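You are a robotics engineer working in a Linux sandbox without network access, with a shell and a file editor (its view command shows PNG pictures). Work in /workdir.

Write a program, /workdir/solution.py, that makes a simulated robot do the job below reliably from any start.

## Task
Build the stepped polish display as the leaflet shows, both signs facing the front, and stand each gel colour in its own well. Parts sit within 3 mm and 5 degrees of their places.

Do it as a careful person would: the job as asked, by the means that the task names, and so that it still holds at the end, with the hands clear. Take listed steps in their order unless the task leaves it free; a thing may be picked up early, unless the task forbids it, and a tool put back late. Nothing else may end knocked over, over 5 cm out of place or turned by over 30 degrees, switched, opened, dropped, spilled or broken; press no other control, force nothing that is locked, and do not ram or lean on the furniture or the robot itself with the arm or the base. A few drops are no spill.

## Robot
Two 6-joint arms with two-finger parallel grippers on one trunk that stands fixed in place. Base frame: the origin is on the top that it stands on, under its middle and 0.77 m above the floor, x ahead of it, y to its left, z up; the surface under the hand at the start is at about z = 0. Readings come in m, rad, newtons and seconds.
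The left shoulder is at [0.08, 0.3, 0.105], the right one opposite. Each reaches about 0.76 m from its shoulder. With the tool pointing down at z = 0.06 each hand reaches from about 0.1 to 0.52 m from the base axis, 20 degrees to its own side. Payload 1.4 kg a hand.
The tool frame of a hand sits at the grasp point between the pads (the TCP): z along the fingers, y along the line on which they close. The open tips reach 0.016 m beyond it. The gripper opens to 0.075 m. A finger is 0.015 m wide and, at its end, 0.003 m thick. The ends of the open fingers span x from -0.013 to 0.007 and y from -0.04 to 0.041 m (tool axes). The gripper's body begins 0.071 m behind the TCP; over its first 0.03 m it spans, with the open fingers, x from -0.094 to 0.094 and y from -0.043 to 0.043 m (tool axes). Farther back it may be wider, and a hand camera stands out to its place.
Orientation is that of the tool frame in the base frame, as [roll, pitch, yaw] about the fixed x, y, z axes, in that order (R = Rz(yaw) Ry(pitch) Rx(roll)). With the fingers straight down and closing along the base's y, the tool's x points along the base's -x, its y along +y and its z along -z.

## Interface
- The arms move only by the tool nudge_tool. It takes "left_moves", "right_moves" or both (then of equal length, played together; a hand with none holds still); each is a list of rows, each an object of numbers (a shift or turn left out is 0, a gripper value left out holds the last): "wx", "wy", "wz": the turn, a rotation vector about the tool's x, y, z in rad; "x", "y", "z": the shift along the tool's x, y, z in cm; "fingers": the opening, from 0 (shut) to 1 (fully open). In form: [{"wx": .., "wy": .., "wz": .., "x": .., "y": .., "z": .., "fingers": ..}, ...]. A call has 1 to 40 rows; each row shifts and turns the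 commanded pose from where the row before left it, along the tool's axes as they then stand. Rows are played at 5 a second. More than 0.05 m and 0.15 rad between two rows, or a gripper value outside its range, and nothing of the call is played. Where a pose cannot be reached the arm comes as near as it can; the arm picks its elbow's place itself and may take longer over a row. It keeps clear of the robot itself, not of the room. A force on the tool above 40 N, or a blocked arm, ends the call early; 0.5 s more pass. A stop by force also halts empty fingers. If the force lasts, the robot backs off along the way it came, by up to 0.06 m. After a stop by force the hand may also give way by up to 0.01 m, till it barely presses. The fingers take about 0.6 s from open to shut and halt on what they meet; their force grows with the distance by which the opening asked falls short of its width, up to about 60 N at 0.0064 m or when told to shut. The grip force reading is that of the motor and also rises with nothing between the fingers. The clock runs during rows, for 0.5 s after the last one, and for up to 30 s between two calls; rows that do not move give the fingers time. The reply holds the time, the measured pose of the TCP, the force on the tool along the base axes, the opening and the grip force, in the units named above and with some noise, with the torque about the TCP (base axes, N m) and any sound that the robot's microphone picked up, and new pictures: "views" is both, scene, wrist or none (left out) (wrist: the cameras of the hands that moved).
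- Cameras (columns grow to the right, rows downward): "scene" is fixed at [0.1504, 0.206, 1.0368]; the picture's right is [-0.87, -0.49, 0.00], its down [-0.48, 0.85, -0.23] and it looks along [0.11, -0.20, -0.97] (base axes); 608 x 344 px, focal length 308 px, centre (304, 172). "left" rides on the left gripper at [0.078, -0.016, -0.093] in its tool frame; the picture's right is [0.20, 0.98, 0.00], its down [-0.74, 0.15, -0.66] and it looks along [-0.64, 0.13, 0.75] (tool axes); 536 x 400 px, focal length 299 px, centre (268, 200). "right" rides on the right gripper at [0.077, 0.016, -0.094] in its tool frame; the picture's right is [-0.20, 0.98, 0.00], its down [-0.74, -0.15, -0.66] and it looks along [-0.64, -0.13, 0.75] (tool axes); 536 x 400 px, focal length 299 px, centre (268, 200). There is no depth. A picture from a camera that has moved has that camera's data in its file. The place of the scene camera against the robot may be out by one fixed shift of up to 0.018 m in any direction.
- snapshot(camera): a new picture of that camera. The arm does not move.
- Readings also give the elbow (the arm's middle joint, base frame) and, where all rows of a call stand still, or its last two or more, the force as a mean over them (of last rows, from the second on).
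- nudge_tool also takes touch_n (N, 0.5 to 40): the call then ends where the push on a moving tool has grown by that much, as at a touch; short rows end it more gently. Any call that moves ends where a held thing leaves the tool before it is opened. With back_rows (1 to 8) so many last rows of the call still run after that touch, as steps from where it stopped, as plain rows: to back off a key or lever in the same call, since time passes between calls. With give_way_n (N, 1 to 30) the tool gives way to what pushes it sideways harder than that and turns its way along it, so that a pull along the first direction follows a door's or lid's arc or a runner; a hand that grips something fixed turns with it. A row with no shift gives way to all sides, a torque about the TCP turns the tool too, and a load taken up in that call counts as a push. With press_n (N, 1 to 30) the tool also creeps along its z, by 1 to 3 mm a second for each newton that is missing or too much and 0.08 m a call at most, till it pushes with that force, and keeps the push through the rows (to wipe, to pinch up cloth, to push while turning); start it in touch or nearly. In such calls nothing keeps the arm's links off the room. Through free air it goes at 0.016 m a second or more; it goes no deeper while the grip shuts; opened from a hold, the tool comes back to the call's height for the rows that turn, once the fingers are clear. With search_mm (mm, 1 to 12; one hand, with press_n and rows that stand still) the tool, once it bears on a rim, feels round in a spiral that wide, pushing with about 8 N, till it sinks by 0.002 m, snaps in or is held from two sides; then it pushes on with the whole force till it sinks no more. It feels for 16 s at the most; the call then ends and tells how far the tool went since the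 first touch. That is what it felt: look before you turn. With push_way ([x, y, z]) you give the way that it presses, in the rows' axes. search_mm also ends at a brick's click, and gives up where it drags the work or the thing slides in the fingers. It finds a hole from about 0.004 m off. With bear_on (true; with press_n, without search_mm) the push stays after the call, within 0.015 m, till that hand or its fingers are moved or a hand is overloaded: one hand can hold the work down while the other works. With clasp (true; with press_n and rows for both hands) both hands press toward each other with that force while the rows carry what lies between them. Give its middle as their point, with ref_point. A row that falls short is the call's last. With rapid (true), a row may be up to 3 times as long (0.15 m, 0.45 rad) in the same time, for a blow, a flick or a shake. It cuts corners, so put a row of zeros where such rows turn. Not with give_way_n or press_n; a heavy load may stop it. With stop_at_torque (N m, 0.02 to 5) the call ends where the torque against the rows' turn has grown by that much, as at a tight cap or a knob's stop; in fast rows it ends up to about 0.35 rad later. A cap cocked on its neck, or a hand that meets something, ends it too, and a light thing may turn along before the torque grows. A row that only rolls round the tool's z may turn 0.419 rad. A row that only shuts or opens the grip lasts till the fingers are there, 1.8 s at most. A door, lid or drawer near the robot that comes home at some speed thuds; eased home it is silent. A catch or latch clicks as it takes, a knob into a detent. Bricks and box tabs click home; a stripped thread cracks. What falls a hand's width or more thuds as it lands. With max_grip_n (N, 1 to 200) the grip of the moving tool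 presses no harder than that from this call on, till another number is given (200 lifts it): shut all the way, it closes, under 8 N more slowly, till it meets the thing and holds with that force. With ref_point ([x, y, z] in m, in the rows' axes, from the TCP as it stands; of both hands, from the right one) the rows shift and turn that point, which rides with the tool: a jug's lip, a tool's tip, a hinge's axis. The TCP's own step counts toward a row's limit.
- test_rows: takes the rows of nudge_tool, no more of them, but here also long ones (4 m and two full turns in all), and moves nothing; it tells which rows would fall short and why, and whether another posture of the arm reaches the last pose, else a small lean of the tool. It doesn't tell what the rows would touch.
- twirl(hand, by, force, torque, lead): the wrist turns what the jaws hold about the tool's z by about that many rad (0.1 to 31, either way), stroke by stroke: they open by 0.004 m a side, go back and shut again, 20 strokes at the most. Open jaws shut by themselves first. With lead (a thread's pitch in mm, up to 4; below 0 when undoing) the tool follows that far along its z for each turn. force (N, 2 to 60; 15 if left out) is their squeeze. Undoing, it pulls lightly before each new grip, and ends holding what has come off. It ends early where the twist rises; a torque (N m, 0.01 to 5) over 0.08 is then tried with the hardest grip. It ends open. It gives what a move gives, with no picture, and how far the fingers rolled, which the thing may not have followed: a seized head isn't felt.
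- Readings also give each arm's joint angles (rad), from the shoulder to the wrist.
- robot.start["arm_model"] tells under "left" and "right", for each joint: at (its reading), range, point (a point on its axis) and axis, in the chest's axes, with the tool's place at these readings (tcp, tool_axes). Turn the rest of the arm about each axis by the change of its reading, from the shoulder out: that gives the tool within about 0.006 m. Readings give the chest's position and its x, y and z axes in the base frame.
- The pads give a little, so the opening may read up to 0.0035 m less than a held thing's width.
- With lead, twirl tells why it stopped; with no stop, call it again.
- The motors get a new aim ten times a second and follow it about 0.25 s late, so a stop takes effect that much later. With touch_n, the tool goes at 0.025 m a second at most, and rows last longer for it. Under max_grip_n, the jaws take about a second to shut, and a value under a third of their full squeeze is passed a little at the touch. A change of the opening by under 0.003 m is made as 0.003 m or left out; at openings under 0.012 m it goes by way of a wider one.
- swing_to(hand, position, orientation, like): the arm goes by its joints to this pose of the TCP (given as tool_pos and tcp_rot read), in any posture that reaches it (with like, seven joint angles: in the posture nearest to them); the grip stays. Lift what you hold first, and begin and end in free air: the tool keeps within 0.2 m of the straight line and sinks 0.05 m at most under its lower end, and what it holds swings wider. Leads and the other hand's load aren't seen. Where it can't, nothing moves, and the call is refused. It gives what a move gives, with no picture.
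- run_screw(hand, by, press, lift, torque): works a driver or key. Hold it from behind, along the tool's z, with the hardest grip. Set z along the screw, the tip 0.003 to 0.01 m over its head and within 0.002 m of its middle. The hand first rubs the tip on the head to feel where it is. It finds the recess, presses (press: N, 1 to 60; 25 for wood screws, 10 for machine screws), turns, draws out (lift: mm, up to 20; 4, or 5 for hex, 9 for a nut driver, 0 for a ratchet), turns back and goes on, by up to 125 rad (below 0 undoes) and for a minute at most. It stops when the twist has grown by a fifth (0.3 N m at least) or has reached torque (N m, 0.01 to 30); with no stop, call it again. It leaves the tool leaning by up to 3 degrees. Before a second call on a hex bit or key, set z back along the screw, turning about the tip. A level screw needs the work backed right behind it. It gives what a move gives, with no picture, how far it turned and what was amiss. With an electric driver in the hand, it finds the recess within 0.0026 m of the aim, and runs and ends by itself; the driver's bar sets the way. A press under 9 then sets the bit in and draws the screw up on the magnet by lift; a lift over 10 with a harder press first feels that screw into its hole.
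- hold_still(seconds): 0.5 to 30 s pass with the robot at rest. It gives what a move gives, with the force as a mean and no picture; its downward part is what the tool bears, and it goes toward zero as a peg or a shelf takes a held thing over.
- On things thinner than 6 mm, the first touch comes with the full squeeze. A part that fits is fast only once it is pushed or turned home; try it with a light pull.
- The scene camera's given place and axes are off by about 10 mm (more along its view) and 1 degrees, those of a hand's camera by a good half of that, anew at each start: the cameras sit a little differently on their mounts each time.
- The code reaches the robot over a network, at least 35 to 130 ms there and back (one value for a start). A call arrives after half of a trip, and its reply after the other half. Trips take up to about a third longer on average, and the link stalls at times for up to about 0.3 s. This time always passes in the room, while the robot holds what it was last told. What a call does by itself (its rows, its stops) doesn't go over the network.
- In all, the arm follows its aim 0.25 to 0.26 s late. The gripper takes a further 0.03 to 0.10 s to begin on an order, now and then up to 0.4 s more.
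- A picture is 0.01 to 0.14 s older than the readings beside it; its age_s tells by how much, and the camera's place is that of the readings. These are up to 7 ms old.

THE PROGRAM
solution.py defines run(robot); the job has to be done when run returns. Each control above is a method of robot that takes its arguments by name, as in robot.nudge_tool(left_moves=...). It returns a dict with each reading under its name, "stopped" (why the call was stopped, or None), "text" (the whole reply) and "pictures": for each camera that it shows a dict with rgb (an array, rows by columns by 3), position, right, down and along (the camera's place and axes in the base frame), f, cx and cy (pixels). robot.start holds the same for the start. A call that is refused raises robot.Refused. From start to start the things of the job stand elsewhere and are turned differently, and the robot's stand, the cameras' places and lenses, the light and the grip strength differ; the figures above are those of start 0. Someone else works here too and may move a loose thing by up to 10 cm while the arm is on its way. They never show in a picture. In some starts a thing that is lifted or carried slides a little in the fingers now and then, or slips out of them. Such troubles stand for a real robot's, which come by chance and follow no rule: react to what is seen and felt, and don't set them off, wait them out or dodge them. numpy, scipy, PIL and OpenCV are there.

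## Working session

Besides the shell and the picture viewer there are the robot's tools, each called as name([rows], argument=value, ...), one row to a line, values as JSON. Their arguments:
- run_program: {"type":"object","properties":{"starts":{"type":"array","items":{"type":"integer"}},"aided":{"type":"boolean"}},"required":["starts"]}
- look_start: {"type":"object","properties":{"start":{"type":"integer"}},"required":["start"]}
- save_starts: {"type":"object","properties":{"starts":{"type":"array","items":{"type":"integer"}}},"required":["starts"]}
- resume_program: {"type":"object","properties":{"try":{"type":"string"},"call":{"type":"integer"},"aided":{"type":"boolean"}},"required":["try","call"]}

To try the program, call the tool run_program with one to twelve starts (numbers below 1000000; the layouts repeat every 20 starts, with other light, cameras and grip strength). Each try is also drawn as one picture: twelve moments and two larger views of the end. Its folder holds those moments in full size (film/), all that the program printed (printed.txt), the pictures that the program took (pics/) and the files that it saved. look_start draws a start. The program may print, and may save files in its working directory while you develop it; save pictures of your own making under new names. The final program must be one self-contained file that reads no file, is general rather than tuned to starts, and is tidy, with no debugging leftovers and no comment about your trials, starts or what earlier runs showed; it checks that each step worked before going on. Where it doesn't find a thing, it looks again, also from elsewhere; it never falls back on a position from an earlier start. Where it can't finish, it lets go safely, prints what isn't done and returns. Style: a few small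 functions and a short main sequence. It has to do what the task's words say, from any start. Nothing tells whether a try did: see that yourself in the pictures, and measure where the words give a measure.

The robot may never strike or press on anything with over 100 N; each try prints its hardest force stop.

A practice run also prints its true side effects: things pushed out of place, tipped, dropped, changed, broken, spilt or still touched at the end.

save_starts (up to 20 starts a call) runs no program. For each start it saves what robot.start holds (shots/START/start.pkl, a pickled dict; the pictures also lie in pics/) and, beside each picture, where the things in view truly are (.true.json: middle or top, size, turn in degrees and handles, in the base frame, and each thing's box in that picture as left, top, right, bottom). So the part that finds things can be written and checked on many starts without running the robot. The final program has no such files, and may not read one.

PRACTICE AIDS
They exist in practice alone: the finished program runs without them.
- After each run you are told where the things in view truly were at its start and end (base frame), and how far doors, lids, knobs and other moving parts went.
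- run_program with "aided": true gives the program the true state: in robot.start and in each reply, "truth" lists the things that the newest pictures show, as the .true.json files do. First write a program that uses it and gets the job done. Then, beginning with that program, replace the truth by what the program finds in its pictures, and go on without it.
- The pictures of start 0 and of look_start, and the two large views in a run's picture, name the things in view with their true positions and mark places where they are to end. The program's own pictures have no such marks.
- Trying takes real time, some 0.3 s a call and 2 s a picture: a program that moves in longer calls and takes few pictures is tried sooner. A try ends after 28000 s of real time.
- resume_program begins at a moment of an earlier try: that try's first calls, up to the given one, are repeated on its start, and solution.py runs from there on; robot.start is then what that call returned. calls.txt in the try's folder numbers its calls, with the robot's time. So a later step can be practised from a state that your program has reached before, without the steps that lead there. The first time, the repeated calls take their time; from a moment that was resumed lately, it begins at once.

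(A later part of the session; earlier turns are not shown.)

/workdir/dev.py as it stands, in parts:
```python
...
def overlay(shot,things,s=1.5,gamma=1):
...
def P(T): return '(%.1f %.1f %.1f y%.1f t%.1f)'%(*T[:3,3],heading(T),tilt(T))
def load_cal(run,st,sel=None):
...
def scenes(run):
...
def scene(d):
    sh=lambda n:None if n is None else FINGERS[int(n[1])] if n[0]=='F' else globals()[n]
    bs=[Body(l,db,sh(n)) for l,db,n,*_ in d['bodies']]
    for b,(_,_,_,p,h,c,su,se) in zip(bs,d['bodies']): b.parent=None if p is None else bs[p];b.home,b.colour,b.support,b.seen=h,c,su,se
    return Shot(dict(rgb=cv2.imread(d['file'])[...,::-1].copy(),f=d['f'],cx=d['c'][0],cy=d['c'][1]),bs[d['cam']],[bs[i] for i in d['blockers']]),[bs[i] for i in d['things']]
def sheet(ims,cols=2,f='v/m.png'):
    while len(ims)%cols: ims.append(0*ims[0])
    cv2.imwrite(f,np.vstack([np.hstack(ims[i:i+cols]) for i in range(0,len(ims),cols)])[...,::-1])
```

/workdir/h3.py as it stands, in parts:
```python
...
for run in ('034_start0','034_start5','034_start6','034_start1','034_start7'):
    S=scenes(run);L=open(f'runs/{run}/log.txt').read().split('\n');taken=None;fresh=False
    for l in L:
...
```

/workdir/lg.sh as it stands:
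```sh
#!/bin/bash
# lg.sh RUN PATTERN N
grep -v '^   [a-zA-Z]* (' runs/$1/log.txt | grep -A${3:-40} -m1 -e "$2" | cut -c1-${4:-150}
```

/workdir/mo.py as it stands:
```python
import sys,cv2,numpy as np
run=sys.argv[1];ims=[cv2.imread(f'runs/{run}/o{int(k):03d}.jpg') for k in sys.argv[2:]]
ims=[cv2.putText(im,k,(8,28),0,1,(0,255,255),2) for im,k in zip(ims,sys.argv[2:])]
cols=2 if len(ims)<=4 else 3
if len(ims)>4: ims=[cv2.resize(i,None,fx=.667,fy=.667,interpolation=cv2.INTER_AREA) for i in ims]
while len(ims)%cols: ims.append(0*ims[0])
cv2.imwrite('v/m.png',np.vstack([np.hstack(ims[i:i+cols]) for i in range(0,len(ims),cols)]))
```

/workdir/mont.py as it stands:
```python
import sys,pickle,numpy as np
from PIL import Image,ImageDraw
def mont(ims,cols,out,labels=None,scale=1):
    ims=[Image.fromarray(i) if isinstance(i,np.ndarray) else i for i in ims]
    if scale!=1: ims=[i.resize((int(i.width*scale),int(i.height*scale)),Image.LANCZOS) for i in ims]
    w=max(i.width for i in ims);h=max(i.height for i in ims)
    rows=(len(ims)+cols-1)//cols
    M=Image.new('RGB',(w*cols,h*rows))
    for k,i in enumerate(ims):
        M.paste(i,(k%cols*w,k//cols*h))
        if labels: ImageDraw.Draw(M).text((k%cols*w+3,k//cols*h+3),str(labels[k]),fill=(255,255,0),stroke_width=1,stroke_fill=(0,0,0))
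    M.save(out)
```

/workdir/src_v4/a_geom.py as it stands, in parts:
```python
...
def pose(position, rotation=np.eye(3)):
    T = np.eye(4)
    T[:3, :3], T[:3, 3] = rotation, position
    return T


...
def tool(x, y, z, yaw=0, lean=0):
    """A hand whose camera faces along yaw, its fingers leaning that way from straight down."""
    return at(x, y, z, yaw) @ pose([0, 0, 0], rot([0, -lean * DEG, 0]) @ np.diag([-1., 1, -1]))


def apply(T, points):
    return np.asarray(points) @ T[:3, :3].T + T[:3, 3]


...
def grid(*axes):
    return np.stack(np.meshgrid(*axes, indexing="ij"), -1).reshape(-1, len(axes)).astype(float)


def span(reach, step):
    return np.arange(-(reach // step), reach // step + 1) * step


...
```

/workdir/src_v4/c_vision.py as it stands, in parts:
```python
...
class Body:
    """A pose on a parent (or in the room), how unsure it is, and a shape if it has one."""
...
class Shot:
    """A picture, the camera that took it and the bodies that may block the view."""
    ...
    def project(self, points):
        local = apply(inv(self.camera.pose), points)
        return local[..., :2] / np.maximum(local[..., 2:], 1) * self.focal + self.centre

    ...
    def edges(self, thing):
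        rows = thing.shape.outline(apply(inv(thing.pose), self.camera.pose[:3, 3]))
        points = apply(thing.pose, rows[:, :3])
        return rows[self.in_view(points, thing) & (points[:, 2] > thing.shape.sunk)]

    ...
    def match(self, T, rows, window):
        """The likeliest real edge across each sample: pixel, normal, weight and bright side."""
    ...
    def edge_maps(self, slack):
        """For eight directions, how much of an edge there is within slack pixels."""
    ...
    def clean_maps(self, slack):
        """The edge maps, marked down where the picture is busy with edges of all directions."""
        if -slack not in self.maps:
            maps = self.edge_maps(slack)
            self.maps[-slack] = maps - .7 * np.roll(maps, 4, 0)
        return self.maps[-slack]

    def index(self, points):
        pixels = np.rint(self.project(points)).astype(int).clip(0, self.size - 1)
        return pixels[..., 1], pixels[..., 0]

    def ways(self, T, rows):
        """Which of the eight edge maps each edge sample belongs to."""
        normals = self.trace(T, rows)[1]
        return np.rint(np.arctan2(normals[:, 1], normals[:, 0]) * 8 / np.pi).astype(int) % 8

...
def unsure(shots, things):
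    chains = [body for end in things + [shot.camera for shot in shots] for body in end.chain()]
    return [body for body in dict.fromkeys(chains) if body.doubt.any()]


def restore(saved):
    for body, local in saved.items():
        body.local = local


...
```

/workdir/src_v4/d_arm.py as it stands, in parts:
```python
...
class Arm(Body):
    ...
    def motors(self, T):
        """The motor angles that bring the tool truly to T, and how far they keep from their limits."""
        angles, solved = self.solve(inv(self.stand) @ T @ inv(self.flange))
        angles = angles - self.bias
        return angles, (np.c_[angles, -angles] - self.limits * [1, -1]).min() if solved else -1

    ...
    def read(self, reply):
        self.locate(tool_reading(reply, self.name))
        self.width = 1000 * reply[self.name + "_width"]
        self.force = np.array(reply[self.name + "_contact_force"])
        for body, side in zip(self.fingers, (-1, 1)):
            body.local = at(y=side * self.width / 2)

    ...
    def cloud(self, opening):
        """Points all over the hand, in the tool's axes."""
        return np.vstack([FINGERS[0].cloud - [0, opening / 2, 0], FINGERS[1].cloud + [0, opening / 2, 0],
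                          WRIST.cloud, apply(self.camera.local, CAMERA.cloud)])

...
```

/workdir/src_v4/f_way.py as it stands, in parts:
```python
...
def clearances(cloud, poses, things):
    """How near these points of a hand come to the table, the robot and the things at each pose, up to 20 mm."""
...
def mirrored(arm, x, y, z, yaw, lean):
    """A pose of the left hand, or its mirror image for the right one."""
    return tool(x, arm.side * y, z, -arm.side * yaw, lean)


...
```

```bash
cd /workdir && grep -n 'sits red\|FAILED' runs/034_start5/log.txt | cut -c1-190; ./lg.sh 034_start5 '===== grey' 6; ./lg.sh 034_start6 '===== price' 12
```

```text
271: FAILED complete it is not where it was
449:   sits red 0.92 169 4.2 [-0.64  3.93 -1.26  0.23 -0.1  -0.03]  [(0.01, 'red'), (0.49, 'brown')]
452:   sits red 0.0 0 0.0 [0. 0. 0. 0. 0. 0.]  [(0.16, 'pink'), (0.31, 'grey')]
455:   sits red 0.65 165 0.41 [ 0.07  0.28 -0.16  0.24  0.22  0.  ]  [(0.07, 'red'), (0.42, 'brown')]
505:   sits red 0.0 0 0.0 [0. 0. 0. 0. 0. 0.]  [(0.16, 'pink'), (0.31, 'grey')]
513:   sits red 0.92 172 7.08 [ 3.29  1.01 -0.69  0.22  2.91  0.13]  [(0.22, 'red'), (0.4, 'brown')]
518:   sits red 0.91 172 9.77 [-4.51  1.08 -3.02 -2.19 -2.94  0.04]  [(0.8, 'red'), (0.99, 'brown')]
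519: FAILED complete the red does not sit in its place
541:   sits red 0.98 168 4.02 [-0.65  1.58 -1.31 -1.64 -0.02 -0.  ]  [(0.32, 'red'), (0.54, 'brown')]
544:   sits red 0.0 0 0.0 [0. 0. 0. 0. 0. 0.]  [(0.16, 'pink'), (0.31, 'grey')]
547:   sits red 0.95 168 4.18 [ 0.73  3.97 -0.51  1.95 -0.81 -0.04]  [(0.3, 'red'), (0.63, 'brown')]
550:   sits red 0.9 171 11.38 [-5.21  1.91 -4.26 -2.66 -2.85  0.11]  [(0.47, 'red'), (0.78, 'brown')]
551: FAILED complete the red does not sit in its place
571:   sits red 0.95 168 4.47 [-0.88  3.18 -1.75 -0.67  0.22 -0.08]  [(0.29, 'red'), (0.55, 'brown')]
574:   sits red 0.0 0 0.0 [0. 0. 0. 0. 0. 0.]  [(0.16, 'pink'), (0.31, 'grey')]
577:   sits red 0.8 161 6.42 [-2.71  1.36 -4.39 -0.33  4.69  0.02]  [(0.38, 'red'), (0.67, 'brown')]
580:   sits red 0.88 170 6.24 [-3.01  5.04 -0.25  6.75 -0.31 -0.02]  [(0.32, 'red'), (0.63, 'brown')]
581: FAILED complete the red does not sit in its place
601:   sits red 0.71 168 1.4 [-1.29  0.09  0.11 -0.22 -0.04  0.  ]  [(0.4, 'red'), (0.54, 'brown')]
613:   sits red 0.0 0 0.0 [0. 0. 0. 0. 0. 0.]  [(0.16, 'pink'), (0.31, 'grey')]
619:   sits red 0.96 165 12.34 [ 2.13  7.92 -6.55 -1.14  1.65 -0.  ]  [(0.24, 'red'), (0.51, 'brown')]
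625:   sits red 0.95 171 9.82 [-5.97  6.92 -1.76  6.82 -0.09  0.04]  [(0.45, 'red'), (0.75, 'brown')]
626: FAILED complete the red does not sit in its place
646:   sits red 0.76 168 1.16 [-1.02 -0.01  0.47 -0.27  0.16  0.  ]  [(0.27, 'red'), (0.51, 'brown')]
658:   sits red 0.0 0 0.0 [0. 0. 0. 0. 0. 0.]  [(0.16, 'pink'), (0.31, 'grey')]
664:   sits red 0.96 168 7.55 [ 3.14  1.7  -4.5  -1.38  1.24  0.11]  [(0.17, 'red'), (0.51, 'brown')]
669:   sits red 1.0 171 7.93 [-7.41  2.    0.93  1.37  5.05 -0.08]  [(0.59, 'red'), (0.87, 'brown')]
670: FAILED complete the red does not sit in its place
 ===== grey
 chose right -4.81 (353.8 -319.5 63.7 y-150.0 t145.0)
#86 reach (355.7 -320.7 3.7 y30.0 t0.0) 0.59 183
 FAILED complete it is not where it was
#87 locate (255.5 -6.9 0.0 y-89.7 t0.0) 0.83 218 0.91
#88 found 
#89 found
 ===== price sign
 chose left -3.0 (346.4 355.0 103.8 y-176.0 t155.0)
#139 read (382.4 358.4 3.8 y-86.3 t1.3) 0.97 119 3.55
 chose left -4.17 (383.2 358.4 39.8 y93.7 t178.7)
#140 reach (379.1 356.1 3.8 y-86.0 t0.3) 0.79 63
#141 reach (381.1 356.9 3.8 y-86.2 t1.1) 0.68 68
 take 0.0 [-1.94  1.32  8.79  0.5  -0.24  0.21]
 FAILED complete the fingers missed it
 go left (383.9 350.5 41.5 y93.2 t176.1) (230.0 300.0 200.0 y170.0 t158.0) -0.54 [ 4. 20.]
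#142 locate (256.8 33.8 0.0 y-90.2 t0.0) 0.7 232 0.9
#143 found 
#144 found 
 ===== price sign
```

```bash
cd /workdir && sed -n '447,456p;503,519p' runs/034_start5/log.txt | cut -c1-130; cat > h4.py <<'E'
from dev import *
ims=[]
S=scenes('034_start5')
ks=[int(a) for a in sys.argv[1:]]
for k in ks:
    shot,things=scene(S[k])
    for c in ('red','orange','pink'):
        b=[t for t in things if t.colour==c]
        if not b: ims.append(np.zeros((500,400,3),np.uint8));continue
        u=shot.project(apply(b[0].pose,[[0,0,38]]))[0]
        o=overlay(shot,b,4,.8);o=cv2.copyMakeBorder(o,400,400,400,400,0)
        x,y=(u*4+400).astype(int).clip(300,[2600,2100])
        ims.append(np.ascontiguousarray(o[y-250:y+250,x-200:x+200]))
sheet(ims,3)
E
```

```text
   eased 19.4
#165 free
   sits red 0.92 169 4.2 [-0.64  3.93 -1.26  0.23 -0.1  -0.03]  [(0.01, 'red'), (0.49, 'brown')]
 chose right -3.0 (238.4 -7.9 205.0 y-179.7 t145.0)
#166 view [0.0, 0.93, 0.92, 0.0, 0.91, 0.97, 0.78, 0.0, 0.79, 0.91, 0.85, 0.85, 0.79, 0.79, 0.82, 0.75, 0.0, 0.0]
   sits red 0.0 0 0.0 [0. 0. 0. 0. 0. 0.]  [(0.16, 'pink'), (0.31, 'grey')]
 chose left -3.0 (182.2 64.7 150.0 y140.4 t155.0)
#167 view [0.83, 0.95, 0.7, 0.94, 0.94, 0.94, 1.0, 0.92, 0.82, 0.86, 0.75, 0.0, 0.67, 0.8, 0.65, 0.78, 0.65, 0.65]
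   sits red 0.65 165 0.41 [ 0.07  0.28 -0.16  0.24  0.22  0.  ]  [(0.07, 'red'), (0.42, 'brown')]
 ===== orange
   sits purple 0.77 168 0.73 [ 0.47 -0.14 -0.05  0.09  0.17  0.  ]  [(0.21, 'purple'), (0.36, 'grey')]
   sits pink 0.0 0 0.0 [0. 0. 0. 0. 0. 0.]  [(0.16, 'pink'), (0.31, 'grey')]
   sits red 0.0 0 0.0 [0. 0. 0. 0. 0. 0.]  [(0.16, 'pink'), (0.31, 'grey')]
   sits orange 0.0 0 0.0 [0. 0. 0. 0. 0. 0.]  [(0.16, 'pink'), (0.31, 'grey')]
   sits yellow 0.25 5 0.37 [-0.01 -0.17 -0.13  0.13 -0.01  0.  ]  [(0.16, 'pink'), (0.31, 'grey')]
 chose left -3.0 (182.8 64.7 150.0 y140.6 t155.0)
#186 view [0.76, 0.98, 0.45, 0.95, 0.93, 0.92, 0.91, 0.86, 0.75, 0.83, 0.7, 0.0, 0.79, 0.83, 0.77, 0.71, 0.71, 0.74, 0.82, 0.81]
   sits green 0.79 90 1.3 [ 1.06 -0.13  0.4  -0.14  0.13  0.  ]  [(0.03, 'green'), (0.57, 'brown')]
   sits teal 0.83 146 1.06 [ 0.86 -0.13  0.46 -0.09  0.07  0.  ]  [(0.56, 'blue'), (0.75, 'teal')]
   sits pink 0.9 169 1.85 [ 1.52  1.02 -0.02 -0.42 -0.82 -0.02]  [(0.01, 'pink'), (0.45, 'white')]
   sits red 0.92 172 7.08 [ 3.29  1.01 -0.69  0.22  2.91  0.13]  [(0.22, 'red'), (0.4, 'brown')]
   sits orange 0.82 171 1.14 [-0.42  1.05  0.07  0.05 -0.05  0.  ]  [(0.2, 'orange'), (0.51, 'brown')]
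   sits yellow 0.81 151 0.64 [0.2  0.55 0.22 0.05 0.1  0.  ]  [(0.15, 'orange'), (0.81, 'yellow')]
 chose right -3.0 (183.6 -83.0 150.0 y-139.6 t155.0)
#187 view [0.9, 0.45, 0.95, 0.96, 0.88, 0.88, 0.96, 0.78, 0.05, 0.88, 0.8, 0.97, 0.75, 0.75, 0.79, 0.83, 0.87, 0.66, 0.8, 0.69]
   sits red 0.91 172 9.77 [-4.51  1.08 -3.02 -2.19 -2.94  0.04]  [(0.8, 'red'), (0.99, 'brown')]
 FAILED complete the red does not sit in its place
```

```bash
cd /workdir && python3 h4.py 165 186 187
```

```text
(no output)
```

View /workdir/v/m.png

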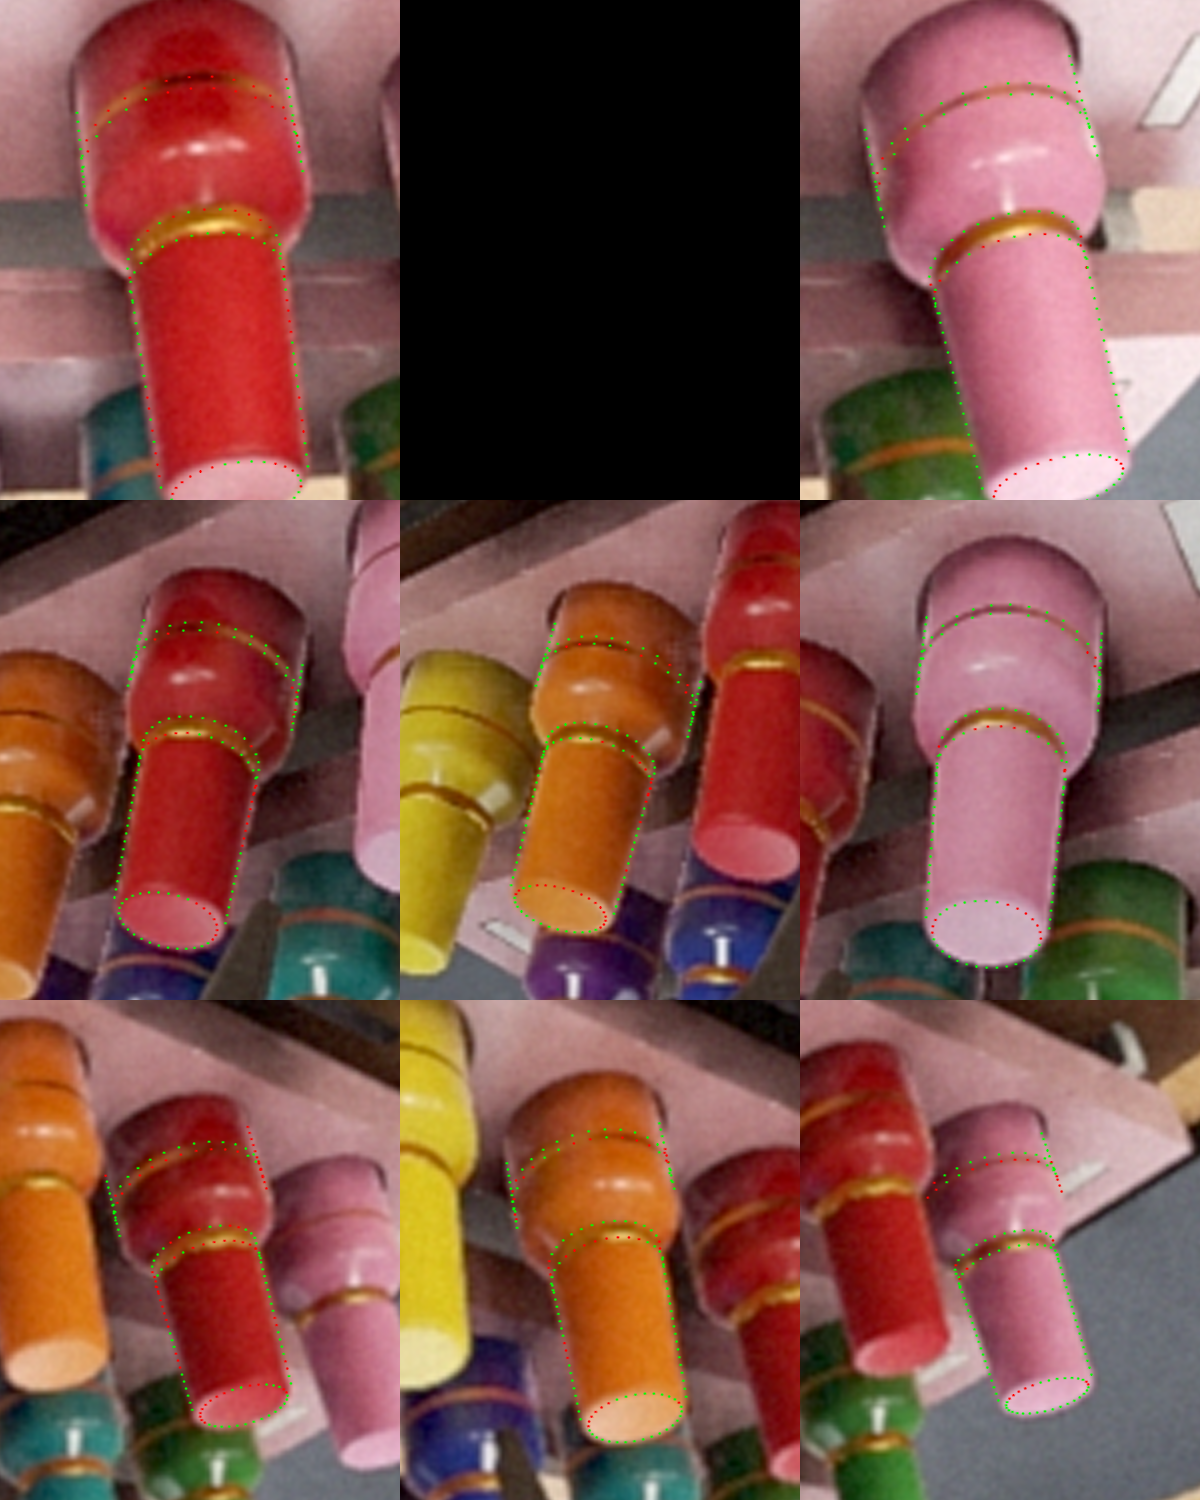

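```bash
cd /workdir && grep -A8 '===== header' runs/034_start1/log.txt | head -24 | cut -c1-170; cat > t12.py <<'E'
exec(open('dev.py').read())
arms,log,base=load_cal(20,102)
arm=arms[1];print(arm.limits/DEG)
for T,name in ((at(239,-578,4,-165),'pick'),(at(332,-40,141,-90),'seat-40'),(at(332,0,141,-90),'seat0'),(at(332,30,141,-90),'seat30')):
  for yaw in (0,180):
    for lean in (5,15,25,35,45):
        g=tool(0,0,46,yaw,lean)
        print(name,yaw,lean,*['%.2f'%arm.motors(up(z)@T@g)[1] for z in (50,25,0)],np.round(arm.motors(up(50)@T@g)[0]/DEG))
E
python3 t12.py
```

```text
 ===== header sign
 chose right -3.0 (227.7 -541.1 104.0 y104.8 t155.0)
#50 read (238.9 -578.0 3.9 y-165.3 t0.2) 0.91 266 5.47
 FAILED complete no grasp fits
#51 locate (252.7 -39.9 0.0 y-90.0 t0.0) 0.95 325 0.96
#52 found 
   yellow (247.6 -310.4 4.0 y0.0 t0.0) 0.80 
   pink (305.9 -308.2 3.7 y0.0 t0.0) 0.80 
   white (245.9 -253.0 3.9 y0.0 t0.0) 0.78 
--
 ===== header sign
 chose right -3.0 (227.6 -540.8 104.0 y104.8 t155.0)
#54 read (238.8 -578.0 3.9 y-165.3 t0.2) 0.92 266 5.45
 FAILED complete no grasp fits
#55 locate (252.7 -39.5 0.0 y-90.0 t0.0) 0.91 324 0.95
#56 found 
   pink (305.9 -308.2 3.7 y0.0 t0.0) 0.79 
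   yellow (247.6 -310.6 4.0 y0.0 t0.0) 0.79 
   white (245.8 -252.8 3.9 y0.0 t0.0) 0.77 
--
 ===== header sign
 chose right -3.0 (227.2 -540.8 104.0 y104.7 t155.0)
#58 read (239.1 -577.8 3.9 y-165.4 t0.2) 0.92 266 5.46
 FAILED complete no grasp fits
[[-148.  173.]
 [ -88.  118.]
 [   2.  175.]
 [ -88.   88.]
 [   2.  178.]
 [-118.  118.]]
pick 0 5 0.13 0.13 0.13 [-61.  13.  95.  74.  96. 110.]
pick 0 15 0.04 0.04 0.04 [-56.  16.  91.  79. 105. 116.]
pick 0 25 -0.07 -0.07 -0.07 [-52.  20.  87.  85. 114. 122.]
pick 0 35 -0.19 -0.19 -0.19 [-47.  25.  82.  93. 121. 129.]
pick 0 45 -0.33 -0.33 -0.33 [-44.  31.  77. 101. 128. 137.]
pick 180 5 0.27 0.36 0.46 [-52.  17.  91.  73.  86. -60.]
pick 180 15 0.32 0.42 0.52 [-56.  14.  94.  69.  77. -64.]
pick 180 25 0.37 0.47 0.56 [-61.  11.  97.  67.  67. -68.]
pick 180 35 0.40 0.50 0.59 [-66.  10. 100.  65.  57. -73.]
pick 180 45 0.41 0.51 0.60 [-71.  11. 103.  64.  46. -78.]
seat-40 0 5 -0.52 -0.34 -0.30 [ 39.  33.  34. 118.  94. 135.]
seat-40 0 15 -1.00 -0.61 -0.42 [ 42.  37.  31. 125. 101. 140.]
seat-40 0 25 -1.00 -1.00 -0.74 [ 45.  40.  30. 130. 107. 144.]
seat-40 0 35 -1.00 -1.00 -1.00 [ 48.  43.  29. 137. 112. 150.]
seat-40 0 45 -1.00 -1.00 -1.00 [ 51.  47.  29. 143. 117. 156.]
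seat-40 180 5 -1.00 -0.42 -0.20 [ 45.  39.  27. 112.  86. -38.]
seat-40 180 15 -0.35 -0.14 0.00 [ 42.  36.  28. 108.  79. -40.]
seat-40 180 25 -0.08 0.06 0.18 [ 39.  24.  50.  93.  71. -42.]
seat-40 180 35 0.12 0.24 0.34 [ 35.  15.  64.  81.  62. -43.]
seat-40 180 45 0.31 0.41 0.52 [ 31.   9.  76.  71.  53. -43.]
seat0 0 5 -1.00 -0.46 -0.38 [ 43.  38.  27. 119.  93. 140.]
seat0 0 15 -1.00 -1.00 -1.00 [ 46.  40.  27. 125. 100. 144.]
seat0 0 25 -1.00 -1.00 -1.00 [ 49.  43.  27. 130. 106. 148.]
seat0 0 35 -1.00 -1.00 -1.00 [ 52.  46.  27. 137. 111. 153.]
seat0 0 45 -1.00 -1.00 -1.00 [ 54.  49.  27. 143. 115. 158.]
seat0 180 5 -1.00 -1.00 -1.00 [ 49.  41.  27. 110.  87. -34.]
seat0 180 15 -1.00 -0.28 -0.07 [ 46.  38.  27. 105.  80. -36.]
seat0 180 25 -0.15 0.03 0.16 [ 43.  33.  35.  96.  72. -37.]
seat0 180 35 0.13 0.26 0.37 [ 40.  21.  56.  81.  64. -38.]
seat0 180 45 0.36 0.47 0.58 [ 37.  13.  71.  67.  56. -37.]
seat30 0 5 -1.00 -1.00 -0.44 [ 47.  40.  27. 118.  93. 143.]
seat30 0 15 -1.00 -1.00 -1.00 [ 49.  42.  27. 124. 100. 147.]
seat30 0 25 -1.00 -1.00 -1.00 [ 52.  44.  27. 129. 105. 151.]
seat30 0 35 -1.00 -1.00 -1.00 [ 54.  47.  27. 136. 110. 155.]
seat30 0 45 -1.00 -1.00 -1.00 [ 56.  51.  27. 142. 113. 160.]
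seat30 180 5 -1.00 -1.00 -1.00 [ 52.  42.  27. 108.  87. -32.]
seat30 180 15 -1.00 -1.00 -0.20 [ 49.  40.  27. 103.  80. -33.]
seat30 180 25 -1.00 -0.03 0.13 [ 46.  35.  33.  95.  73. -34.]
seat30 180 35 0.11 0.25 0.37 [ 44.  26.  48.  82.  65. -34.]
seat30 180 45 0.39 0.50 0.61 [ 41.  17.  67.  66.  57. -33.]
```

```bash
cd /workdir && python3 mo.py 034_start6 139 140 141 142; python3 - <<'E'
from dev import *
S=scenes('034_start6')
print(S[141]['file'],S[142]['file'])
for k in (140,141):
    shot,(t,)=scene(S[k]);print(P(shot.camera.parent.pose),P(t.pose))
E
head -c 600 runs/034_start6/calls.txt; ls runs/034_start6 | grep -v '^o'
```

```text
/workdir/runs/034_start6/pics/1048_left.png /workdir/runs/034_start6/pics/1063_left.png
(376.3 359.4 80.0 y93.8 t178.6) (379.1 356.1 3.8 y-86.0 t0.3)
(378.1 358.6 56.2 y93.9 t178.3) (381.1 356.9 3.8 y-86.2 t1.1)
1 2.5 s nudge_tool
2 5.0 s nudge_tool
3 7.4 s nudge_tool
4 7.6 s snapshot
5 7.7 s snapshot
6 9.0 s nudge_tool
7 9.1 s snapshot
8 9.3 s snapshot
9 12.0 s nudge_tool
10 12.1 s snapshot
11 12.2 s snapshot
12 16.4 s nudge_tool
13 16.5 s snapshot
14 16.7 s snapshot
15 18.8 s nudge_tool
16 19.0 s snapshot
17 19.1 s snapshot
18 22.4 s nudge_tool
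19 22.6 s snapshot
20 22.7 s snapshot
21 29.8 s nudge_tool
22 33.1 s nudge_tool
23 33.2 s snapshot
24 33.4 s snapshot
25 34.7 s nudge_tool
26 34.9 s snapshot
27 35.0 s snapshot
28 37.7 s nudge_tool
29 37.9 s snapshot
30 42.0 s nudge_tool
31 42.1 s snapshot
32calls.txt
film
film.png
log.txt
pics
printed.txt
scenes.pkl
solution.py
sums.pkl
```

View /workdir/v/m.png

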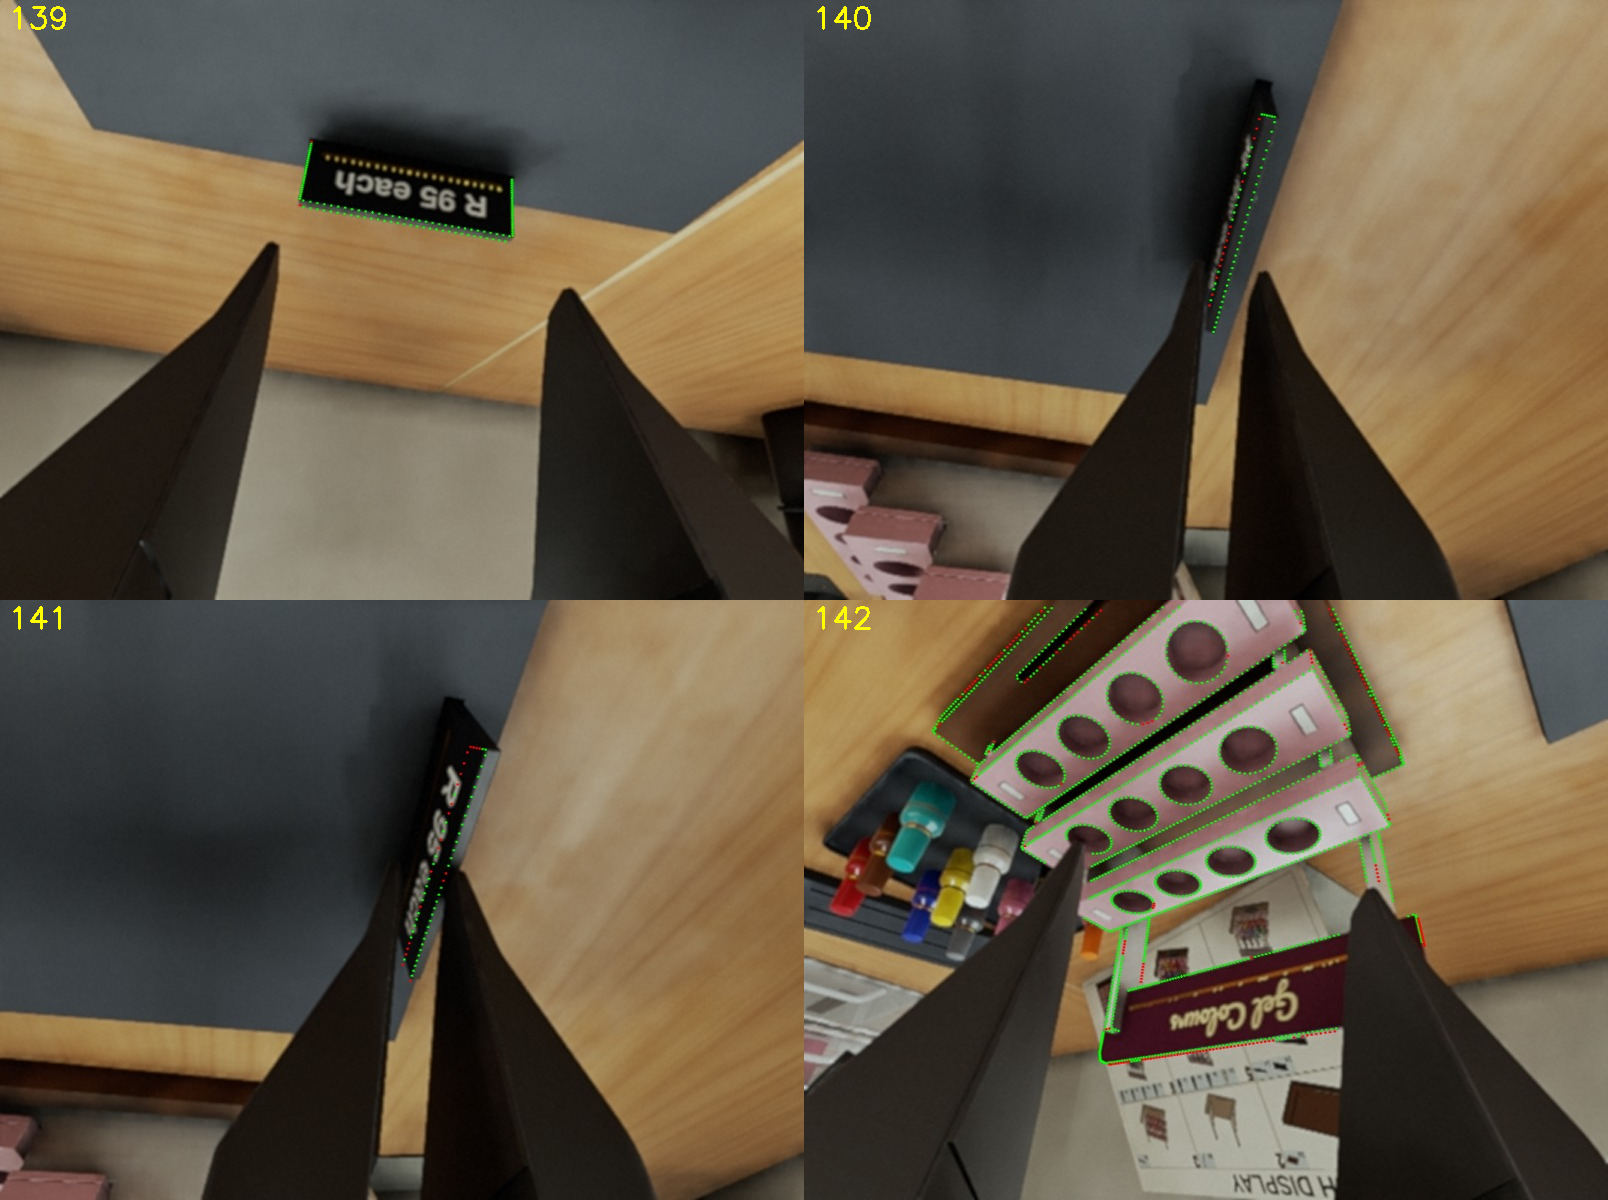

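```bash
cd /workdir && cat > h5.py <<'E'
from dev import *
import re
for run in sys.argv[1:]:
    S=scenes(run);name=''
    for l in open(f'runs/{run}/log.txt'):
        if '=====' in l: name=l[7:].strip()
        m=re.match(r'#(\d+) reach',l)
        if not m or 'sign' not in name: continue
        k=int(m[1]);shot,(t,)=scene(S[k]);bs=unsure([shot],[t]);st={b:b.local for b in bs};rel0=inv(shot.camera.pose)@t.pose;out={}
        for dy in span(8,1):
            restore(st);t.local=t.local@at(y=dy);fit([shot],[t]);o=apply(inv(rel0)@inv(shot.camera.pose)@t.pose,[0,0,t.shape.corners[:,2].max()])[1]
            out[round(o)]=max(out.get(round(o),0),t.support)
        restore(st);sh=grid([0],span(8,1),[0]);
        rows=shot.edges(t);v,u=shot.index(apply(t.pose,rows[:,:3])+(sh@t.pose[:3,:3].T)[:,None])
        a=shot.edge_maps(2)[shot.ways(t.pose,rows),v,u].mean(1);b=shot.clean_maps(2)[shot.ways(t.pose,rows),v,u].mean(1)
        print(run[4:],k,name[:5],' '.join('%d:%.2f'%x for x in sorted(out.items()) if x[1]>.55),'| snap',sh[a.argmax(),1],sh[b.argmax(),1])
E
python3 h5.py 034_start6 034_start5 034_start0
```

```text
start6 79 heade -7:0.59 -4:0.72 0:0.93 4:0.59 | snap 0.0 0.0
start6 80 heade -7:0.59 -4:0.78 0:0.97 | snap 0.0 0.0
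start6 140 price -3:0.59 0:0.83 1:0.71 | snap 0.0 0.0
start6 141 price -6:0.59 0:0.69 4:0.61 | snap 3.0 3.0
start6 146 price 0:0.89 | snap 0.0 0.0
start6 147 price -3:0.69 0:0.62 4:0.89 | snap 0.0 0.0
start5 53 heade -4:0.71 0:0.98 4:0.57 | snap 0.0 0.0
start5 54 heade -7:0.55 -5:0.59 -4:0.66 0:0.95 | snap 0.0 0.0
start5 64 price -5:0.67 -4:0.72 0:0.91 | snap 0.0 0.0
start5 65 price -5:0.59 -4:0.59 0:0.85 4:0.60 | snap 0.0 0.0
start0 55 heade -5:0.66 -4:0.75 -3:0.60 0:1.00 1:0.97 4:0.61 | snap 0.0 0.0
start0 56 heade -8:0.62 -5:0.77 -4:0.73 -1:1.00 0:0.95 1:0.86 | snap 0.0 0.0
start0 83 price -5:0.60 -4:0.75 0:0.94 | snap 0.0 0.0
start0 84 price -4:0.62 0:0.89 4:0.56 | snap 0.0 0.0
```

```bash
cd /workdir && python3 mo.py 034_start8 3 4; python3 - <<'E'
from dev import *
S=scenes('034_start8')
for k in (3,4,8,9):
    shot,(t,)=scene(S[k]);print(S[k]['file'][-14:],P(shot.camera.parent.pose),P(t.pose),P(inv(t.pose)@shot.camera.parent.pose))
E
grep -h -A3 'reach' runs/034_start[01567]/log.txt | grep -B2 'take 2[0-3]\.' | cut -c1-100 | head -40
```

```text
/093_right.png (406.9 17.1 75.2 y-91.5 t165.0) (299.4 71.7 0.0 y-1.4 t0.0) (108.8 -52.0 75.2 y-90.1 t165.0)
/096_right.png (406.0 24.1 47.7 y-91.2 t165.1) (299.2 67.2 0.0 y-1.2 t0.0) (107.7 -40.9 47.7 y-90.0 t165.1)
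/157_right.png (405.1 17.8 75.9 y-91.8 t165.0) (299.5 71.8 0.0 y-1.4 t0.0) (106.8 -51.3 75.9 y-90.4 t165.0)
/160_right.png (405.1 24.5 46.5 y-91.4 t165.2) (298.9 67.2 0.0 y-1.2 t0.0) (107.1 -40.6 46.5 y-90.2 t165.2)
#3 reach (285.0 -0.1 0.0 y166.4 t0.0) 0.95 170
#4 reach (285.1 0.4 0.0 y166.4 t0.0) 0.96 149
 take 21.1 [-1.78 -0.27 -3.12 -0.01 -0.38  0.05]
--
#9 reach (249.0 -6.7 0.0 y-158.6 t0.0) 0.96 217
#10 reach (249.0 -7.1 0.0 y-158.5 t0.0) 0.97 179
 take 21.3 [ 0.18 -0.16 -0.99  0.29 -0.15 -0.06]
--
#3 reach (222.1 -36.3 0.0 y84.4 t0.0) 1.0 234
#4 reach (223.1 -36.5 0.0 y84.5 t0.0) 0.97 214
 take 21.4 [-0.56 -0.39 -0.4   0.07  0.03 -0.22]
--
#5 reach (255.5 -32.2 0.0 y-0.1 t0.0) 0.93 270
#6 reach (255.4 -32.1 0.0 y0.0 t0.0) 0.94 234
 take 21.4 [-1.33 -0.57 -0.49  0.17  0.11 -0.02]
--
#3 reach (357.6 3.8 0.0 y-92.9 t0.0) 1.0 159
#4 reach (357.7 3.6 0.0 y-92.9 t0.0) 0.99 141
 take 21.3 [ 0.39 -0.09 -0.98 -0.06 -0.1  -0.09]
--
#3 reach (217.4 46.2 0.0 y-69.9 t0.0) 1.0 153
#4 reach (218.5 46.3 0.0 y-69.8 t0.0) 1.0 132
 take 21.4 [-0.32  0.17 -0.18  0.13  0.06  0.17]
--
#3 reach (309.1 -3.5 0.0 y94.0 t0.0) 1.0 273
#4 reach (309.3 -3.4 0.0 y94.0 t0.0) 1.0 230
 take 21.3 [ 0.33  0.27 -0.11 -0.06  0.05 -0.03]
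--
#5 reach (256.8 -1.4 0.0 y0.3 t0.0) 1.0 218
#6 reach (256.9 -0.9 0.0 y0.3 t0.0) 0.98 203
 take 21.3 [-0.58 -0.56 -1.07  0.38 -0.15  0.12]
```

View /workdir/v/m.png

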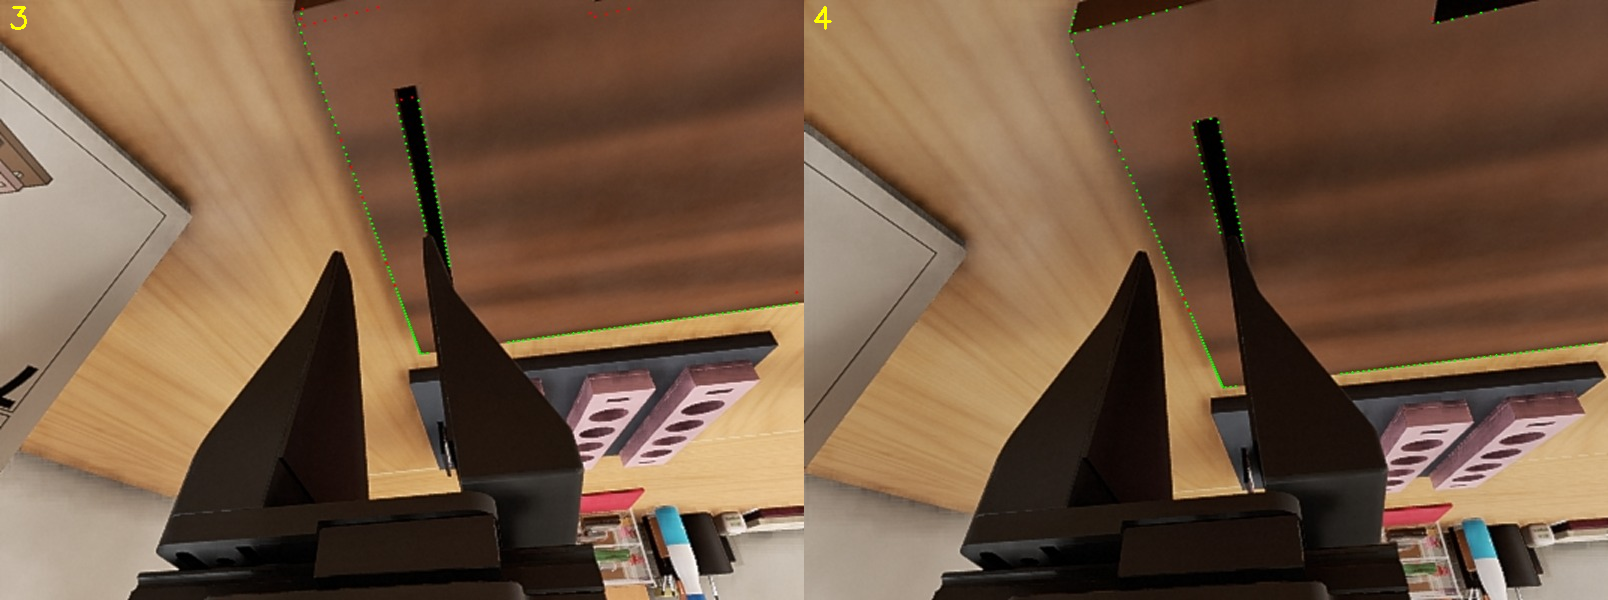

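```bash
cd /workdir && cat > t13.py <<'E'
exec(open('dev.py').read())
arms,log,base=load_cal(20,102)
L,Rr=arms;pic=log['left'][0]
res=[]
for x,y,z,yaw,lean in itertools.product((-60,-40,-20,0),(20,50,80,110),(190,215,240),(0,15,30,45),(30,40,50)):
    worst=[]
    for y0 in (-40,30):
        B=Body(at(255,y0,0,-90),shape=BASE)
        th=[B]+[Body(h,shape=k.shape,parent=B) for st in LEAFLET[:2] for n,k,h,c in st]
        H=Body(at(0,77,141+35),shape=HEADER,parent=B)
        Rr.local=H.pose@tool(0,0,46,180,35)
        for b,s in zip(Rr.fingers,(-1,1)): b.local=at(y=s*2)
        T=pose(B.pose[:3,3])@mirrored(L,x,y,z,yaw,lean)
        slack=L.motors(T)[1]
        if slack<.15: worst=None;break
        room=min(clearances(L.cloud(75),[T],th+[H]+Rr.gripper))
        if room<20: worst=None;break
        L.local=T
        for b,s in zip(L.fingers,(-1,1)): b.local=at(y=s*37.5)
        shot=Shot(pic,L.camera,L.gripper[:3]+th+[H]+Rr.gripper)
        r=shot.edges(H);e=r[abs(r[:,5])>.5]
        tops=[(shot.edges(p)[:,2]>130).sum() for p in th[1:3]]
        d=norm(L.camera.pose[:3,3]-H.pose[:3,3])
        worst.append([(e[:,0]<0).sum(),(e[:,0]>0).sum(),len(r),*tops,d,slack*100,sum(len(shot.edges(t)) for t in th)])
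    if worst: w=np.min(worst,0);res.append((min(w[:2])+min(w[3:5]),(x,y,z,yaw,lean),w.astype(int)))
for r in sorted(res,key=lambda r:-r[0])[:25]: print(r)
E
OMP_NUM_THREADS=1 python3 t13.py
```

```text
(np.float64(151.0), (-20, 80, 215, 15, 50), array([ 68,  68, 292,  83,  83, 228,  56, 290]))
(np.float64(150.0), (-20, 110, 215, 30, 50), array([110,  68, 321,  82,  90, 251,  66, 430]))
(np.float64(150.0), (0, 110, 215, 30, 50), array([110,  68, 330,  82,  90, 236,  71, 323]))
(np.float64(149.0), (-60, 20, 215, 30, 40), array([ 68,  68, 311,  81,  82, 250,  47, 744]))
(np.float64(149.0), (-60, 50, 190, 45, 30), array([  96,   68,  308,   81,   83,  250,   46, 1229]))
(np.float64(149.0), (-60, 80, 215, 15, 40), array([ 68,  67, 286,  83,  82, 266,  30, 733]))
(np.float64(149.0), (-60, 80, 215, 15, 50), array([ 68,  68, 321,  83,  81, 264,  39, 490]))
(np.float64(149.0), (-60, 110, 215, 15, 40), array([110,  68, 346,  81,  83, 278,  29, 754]))
(np.float64(149.0), (-40, 80, 215, 15, 50), array([ 68,  68, 286,  83,  81, 246,  48, 399]))
(np.float64(149.0), (-40, 80, 215, 45, 50), array([108,  68, 323,  81,  90, 253,  70, 577]))
(np.float64(149.0), (-40, 110, 215, 30, 50), array([110,  68, 306,  81,  83, 267,  60, 526]))
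(np.float64(149.0), (0, 110, 190, 30, 50), array([110,  68, 300,  81,  90, 233,  79, 519]))
(np.float64(148.0), (-60, 20, 215, 30, 50), array([ 68,  68, 332,  80,  81, 248,  63, 547]))
(np.float64(148.0), (-60, 50, 190, 0, 40), array([ 68,  68, 252,  80,  81, 247,  19, 838]))
(np.float64(148.0), (-60, 50, 190, 0, 50), array([ 68,  68, 269,  80,  81, 247,  22, 600]))
(np.float64(148.0), (-60, 50, 190, 45, 40), array([ 105,   68,  288,   80,   82,  251,   62, 1017]))
(np.float64(148.0), (-60, 50, 190, 45, 50), array([110,  68, 300,  80,  82, 251,  80, 830]))
(np.float64(148.0), (-60, 50, 215, 45, 50), array([110,  68, 326,  80,  82, 254,  71, 595]))
(np.float64(148.0), (-60, 80, 190, 15, 50), array([ 68,  68, 255,  80,  81, 262,  47, 660]))
(np.float64(148.0), (-60, 80, 190, 45, 50), array([ 69,  68, 269,  80,  82, 266,  74, 903]))
(np.float64(148.0), (-60, 80, 215, 45, 50), array([110,  68, 322,  80,  82, 269,  66, 657]))
(np.float64(148.0), (-60, 80, 240, 15, 50), array([ 68,  68, 345,  81,  80, 269,  30, 295]))
(np.float64(148.0), (-60, 110, 190, 15, 40), array([110,  68, 282,  80,  82, 273,  37, 977]))
(np.float64(148.0), (-60, 110, 190, 15, 50), array([110,  68, 308,  80,  82, 274,  44, 656]))
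(np.float64(148.0), (-60, 110, 215, 15, 50), array([110,  68, 385,  80,  82, 276,  36, 476]))
```

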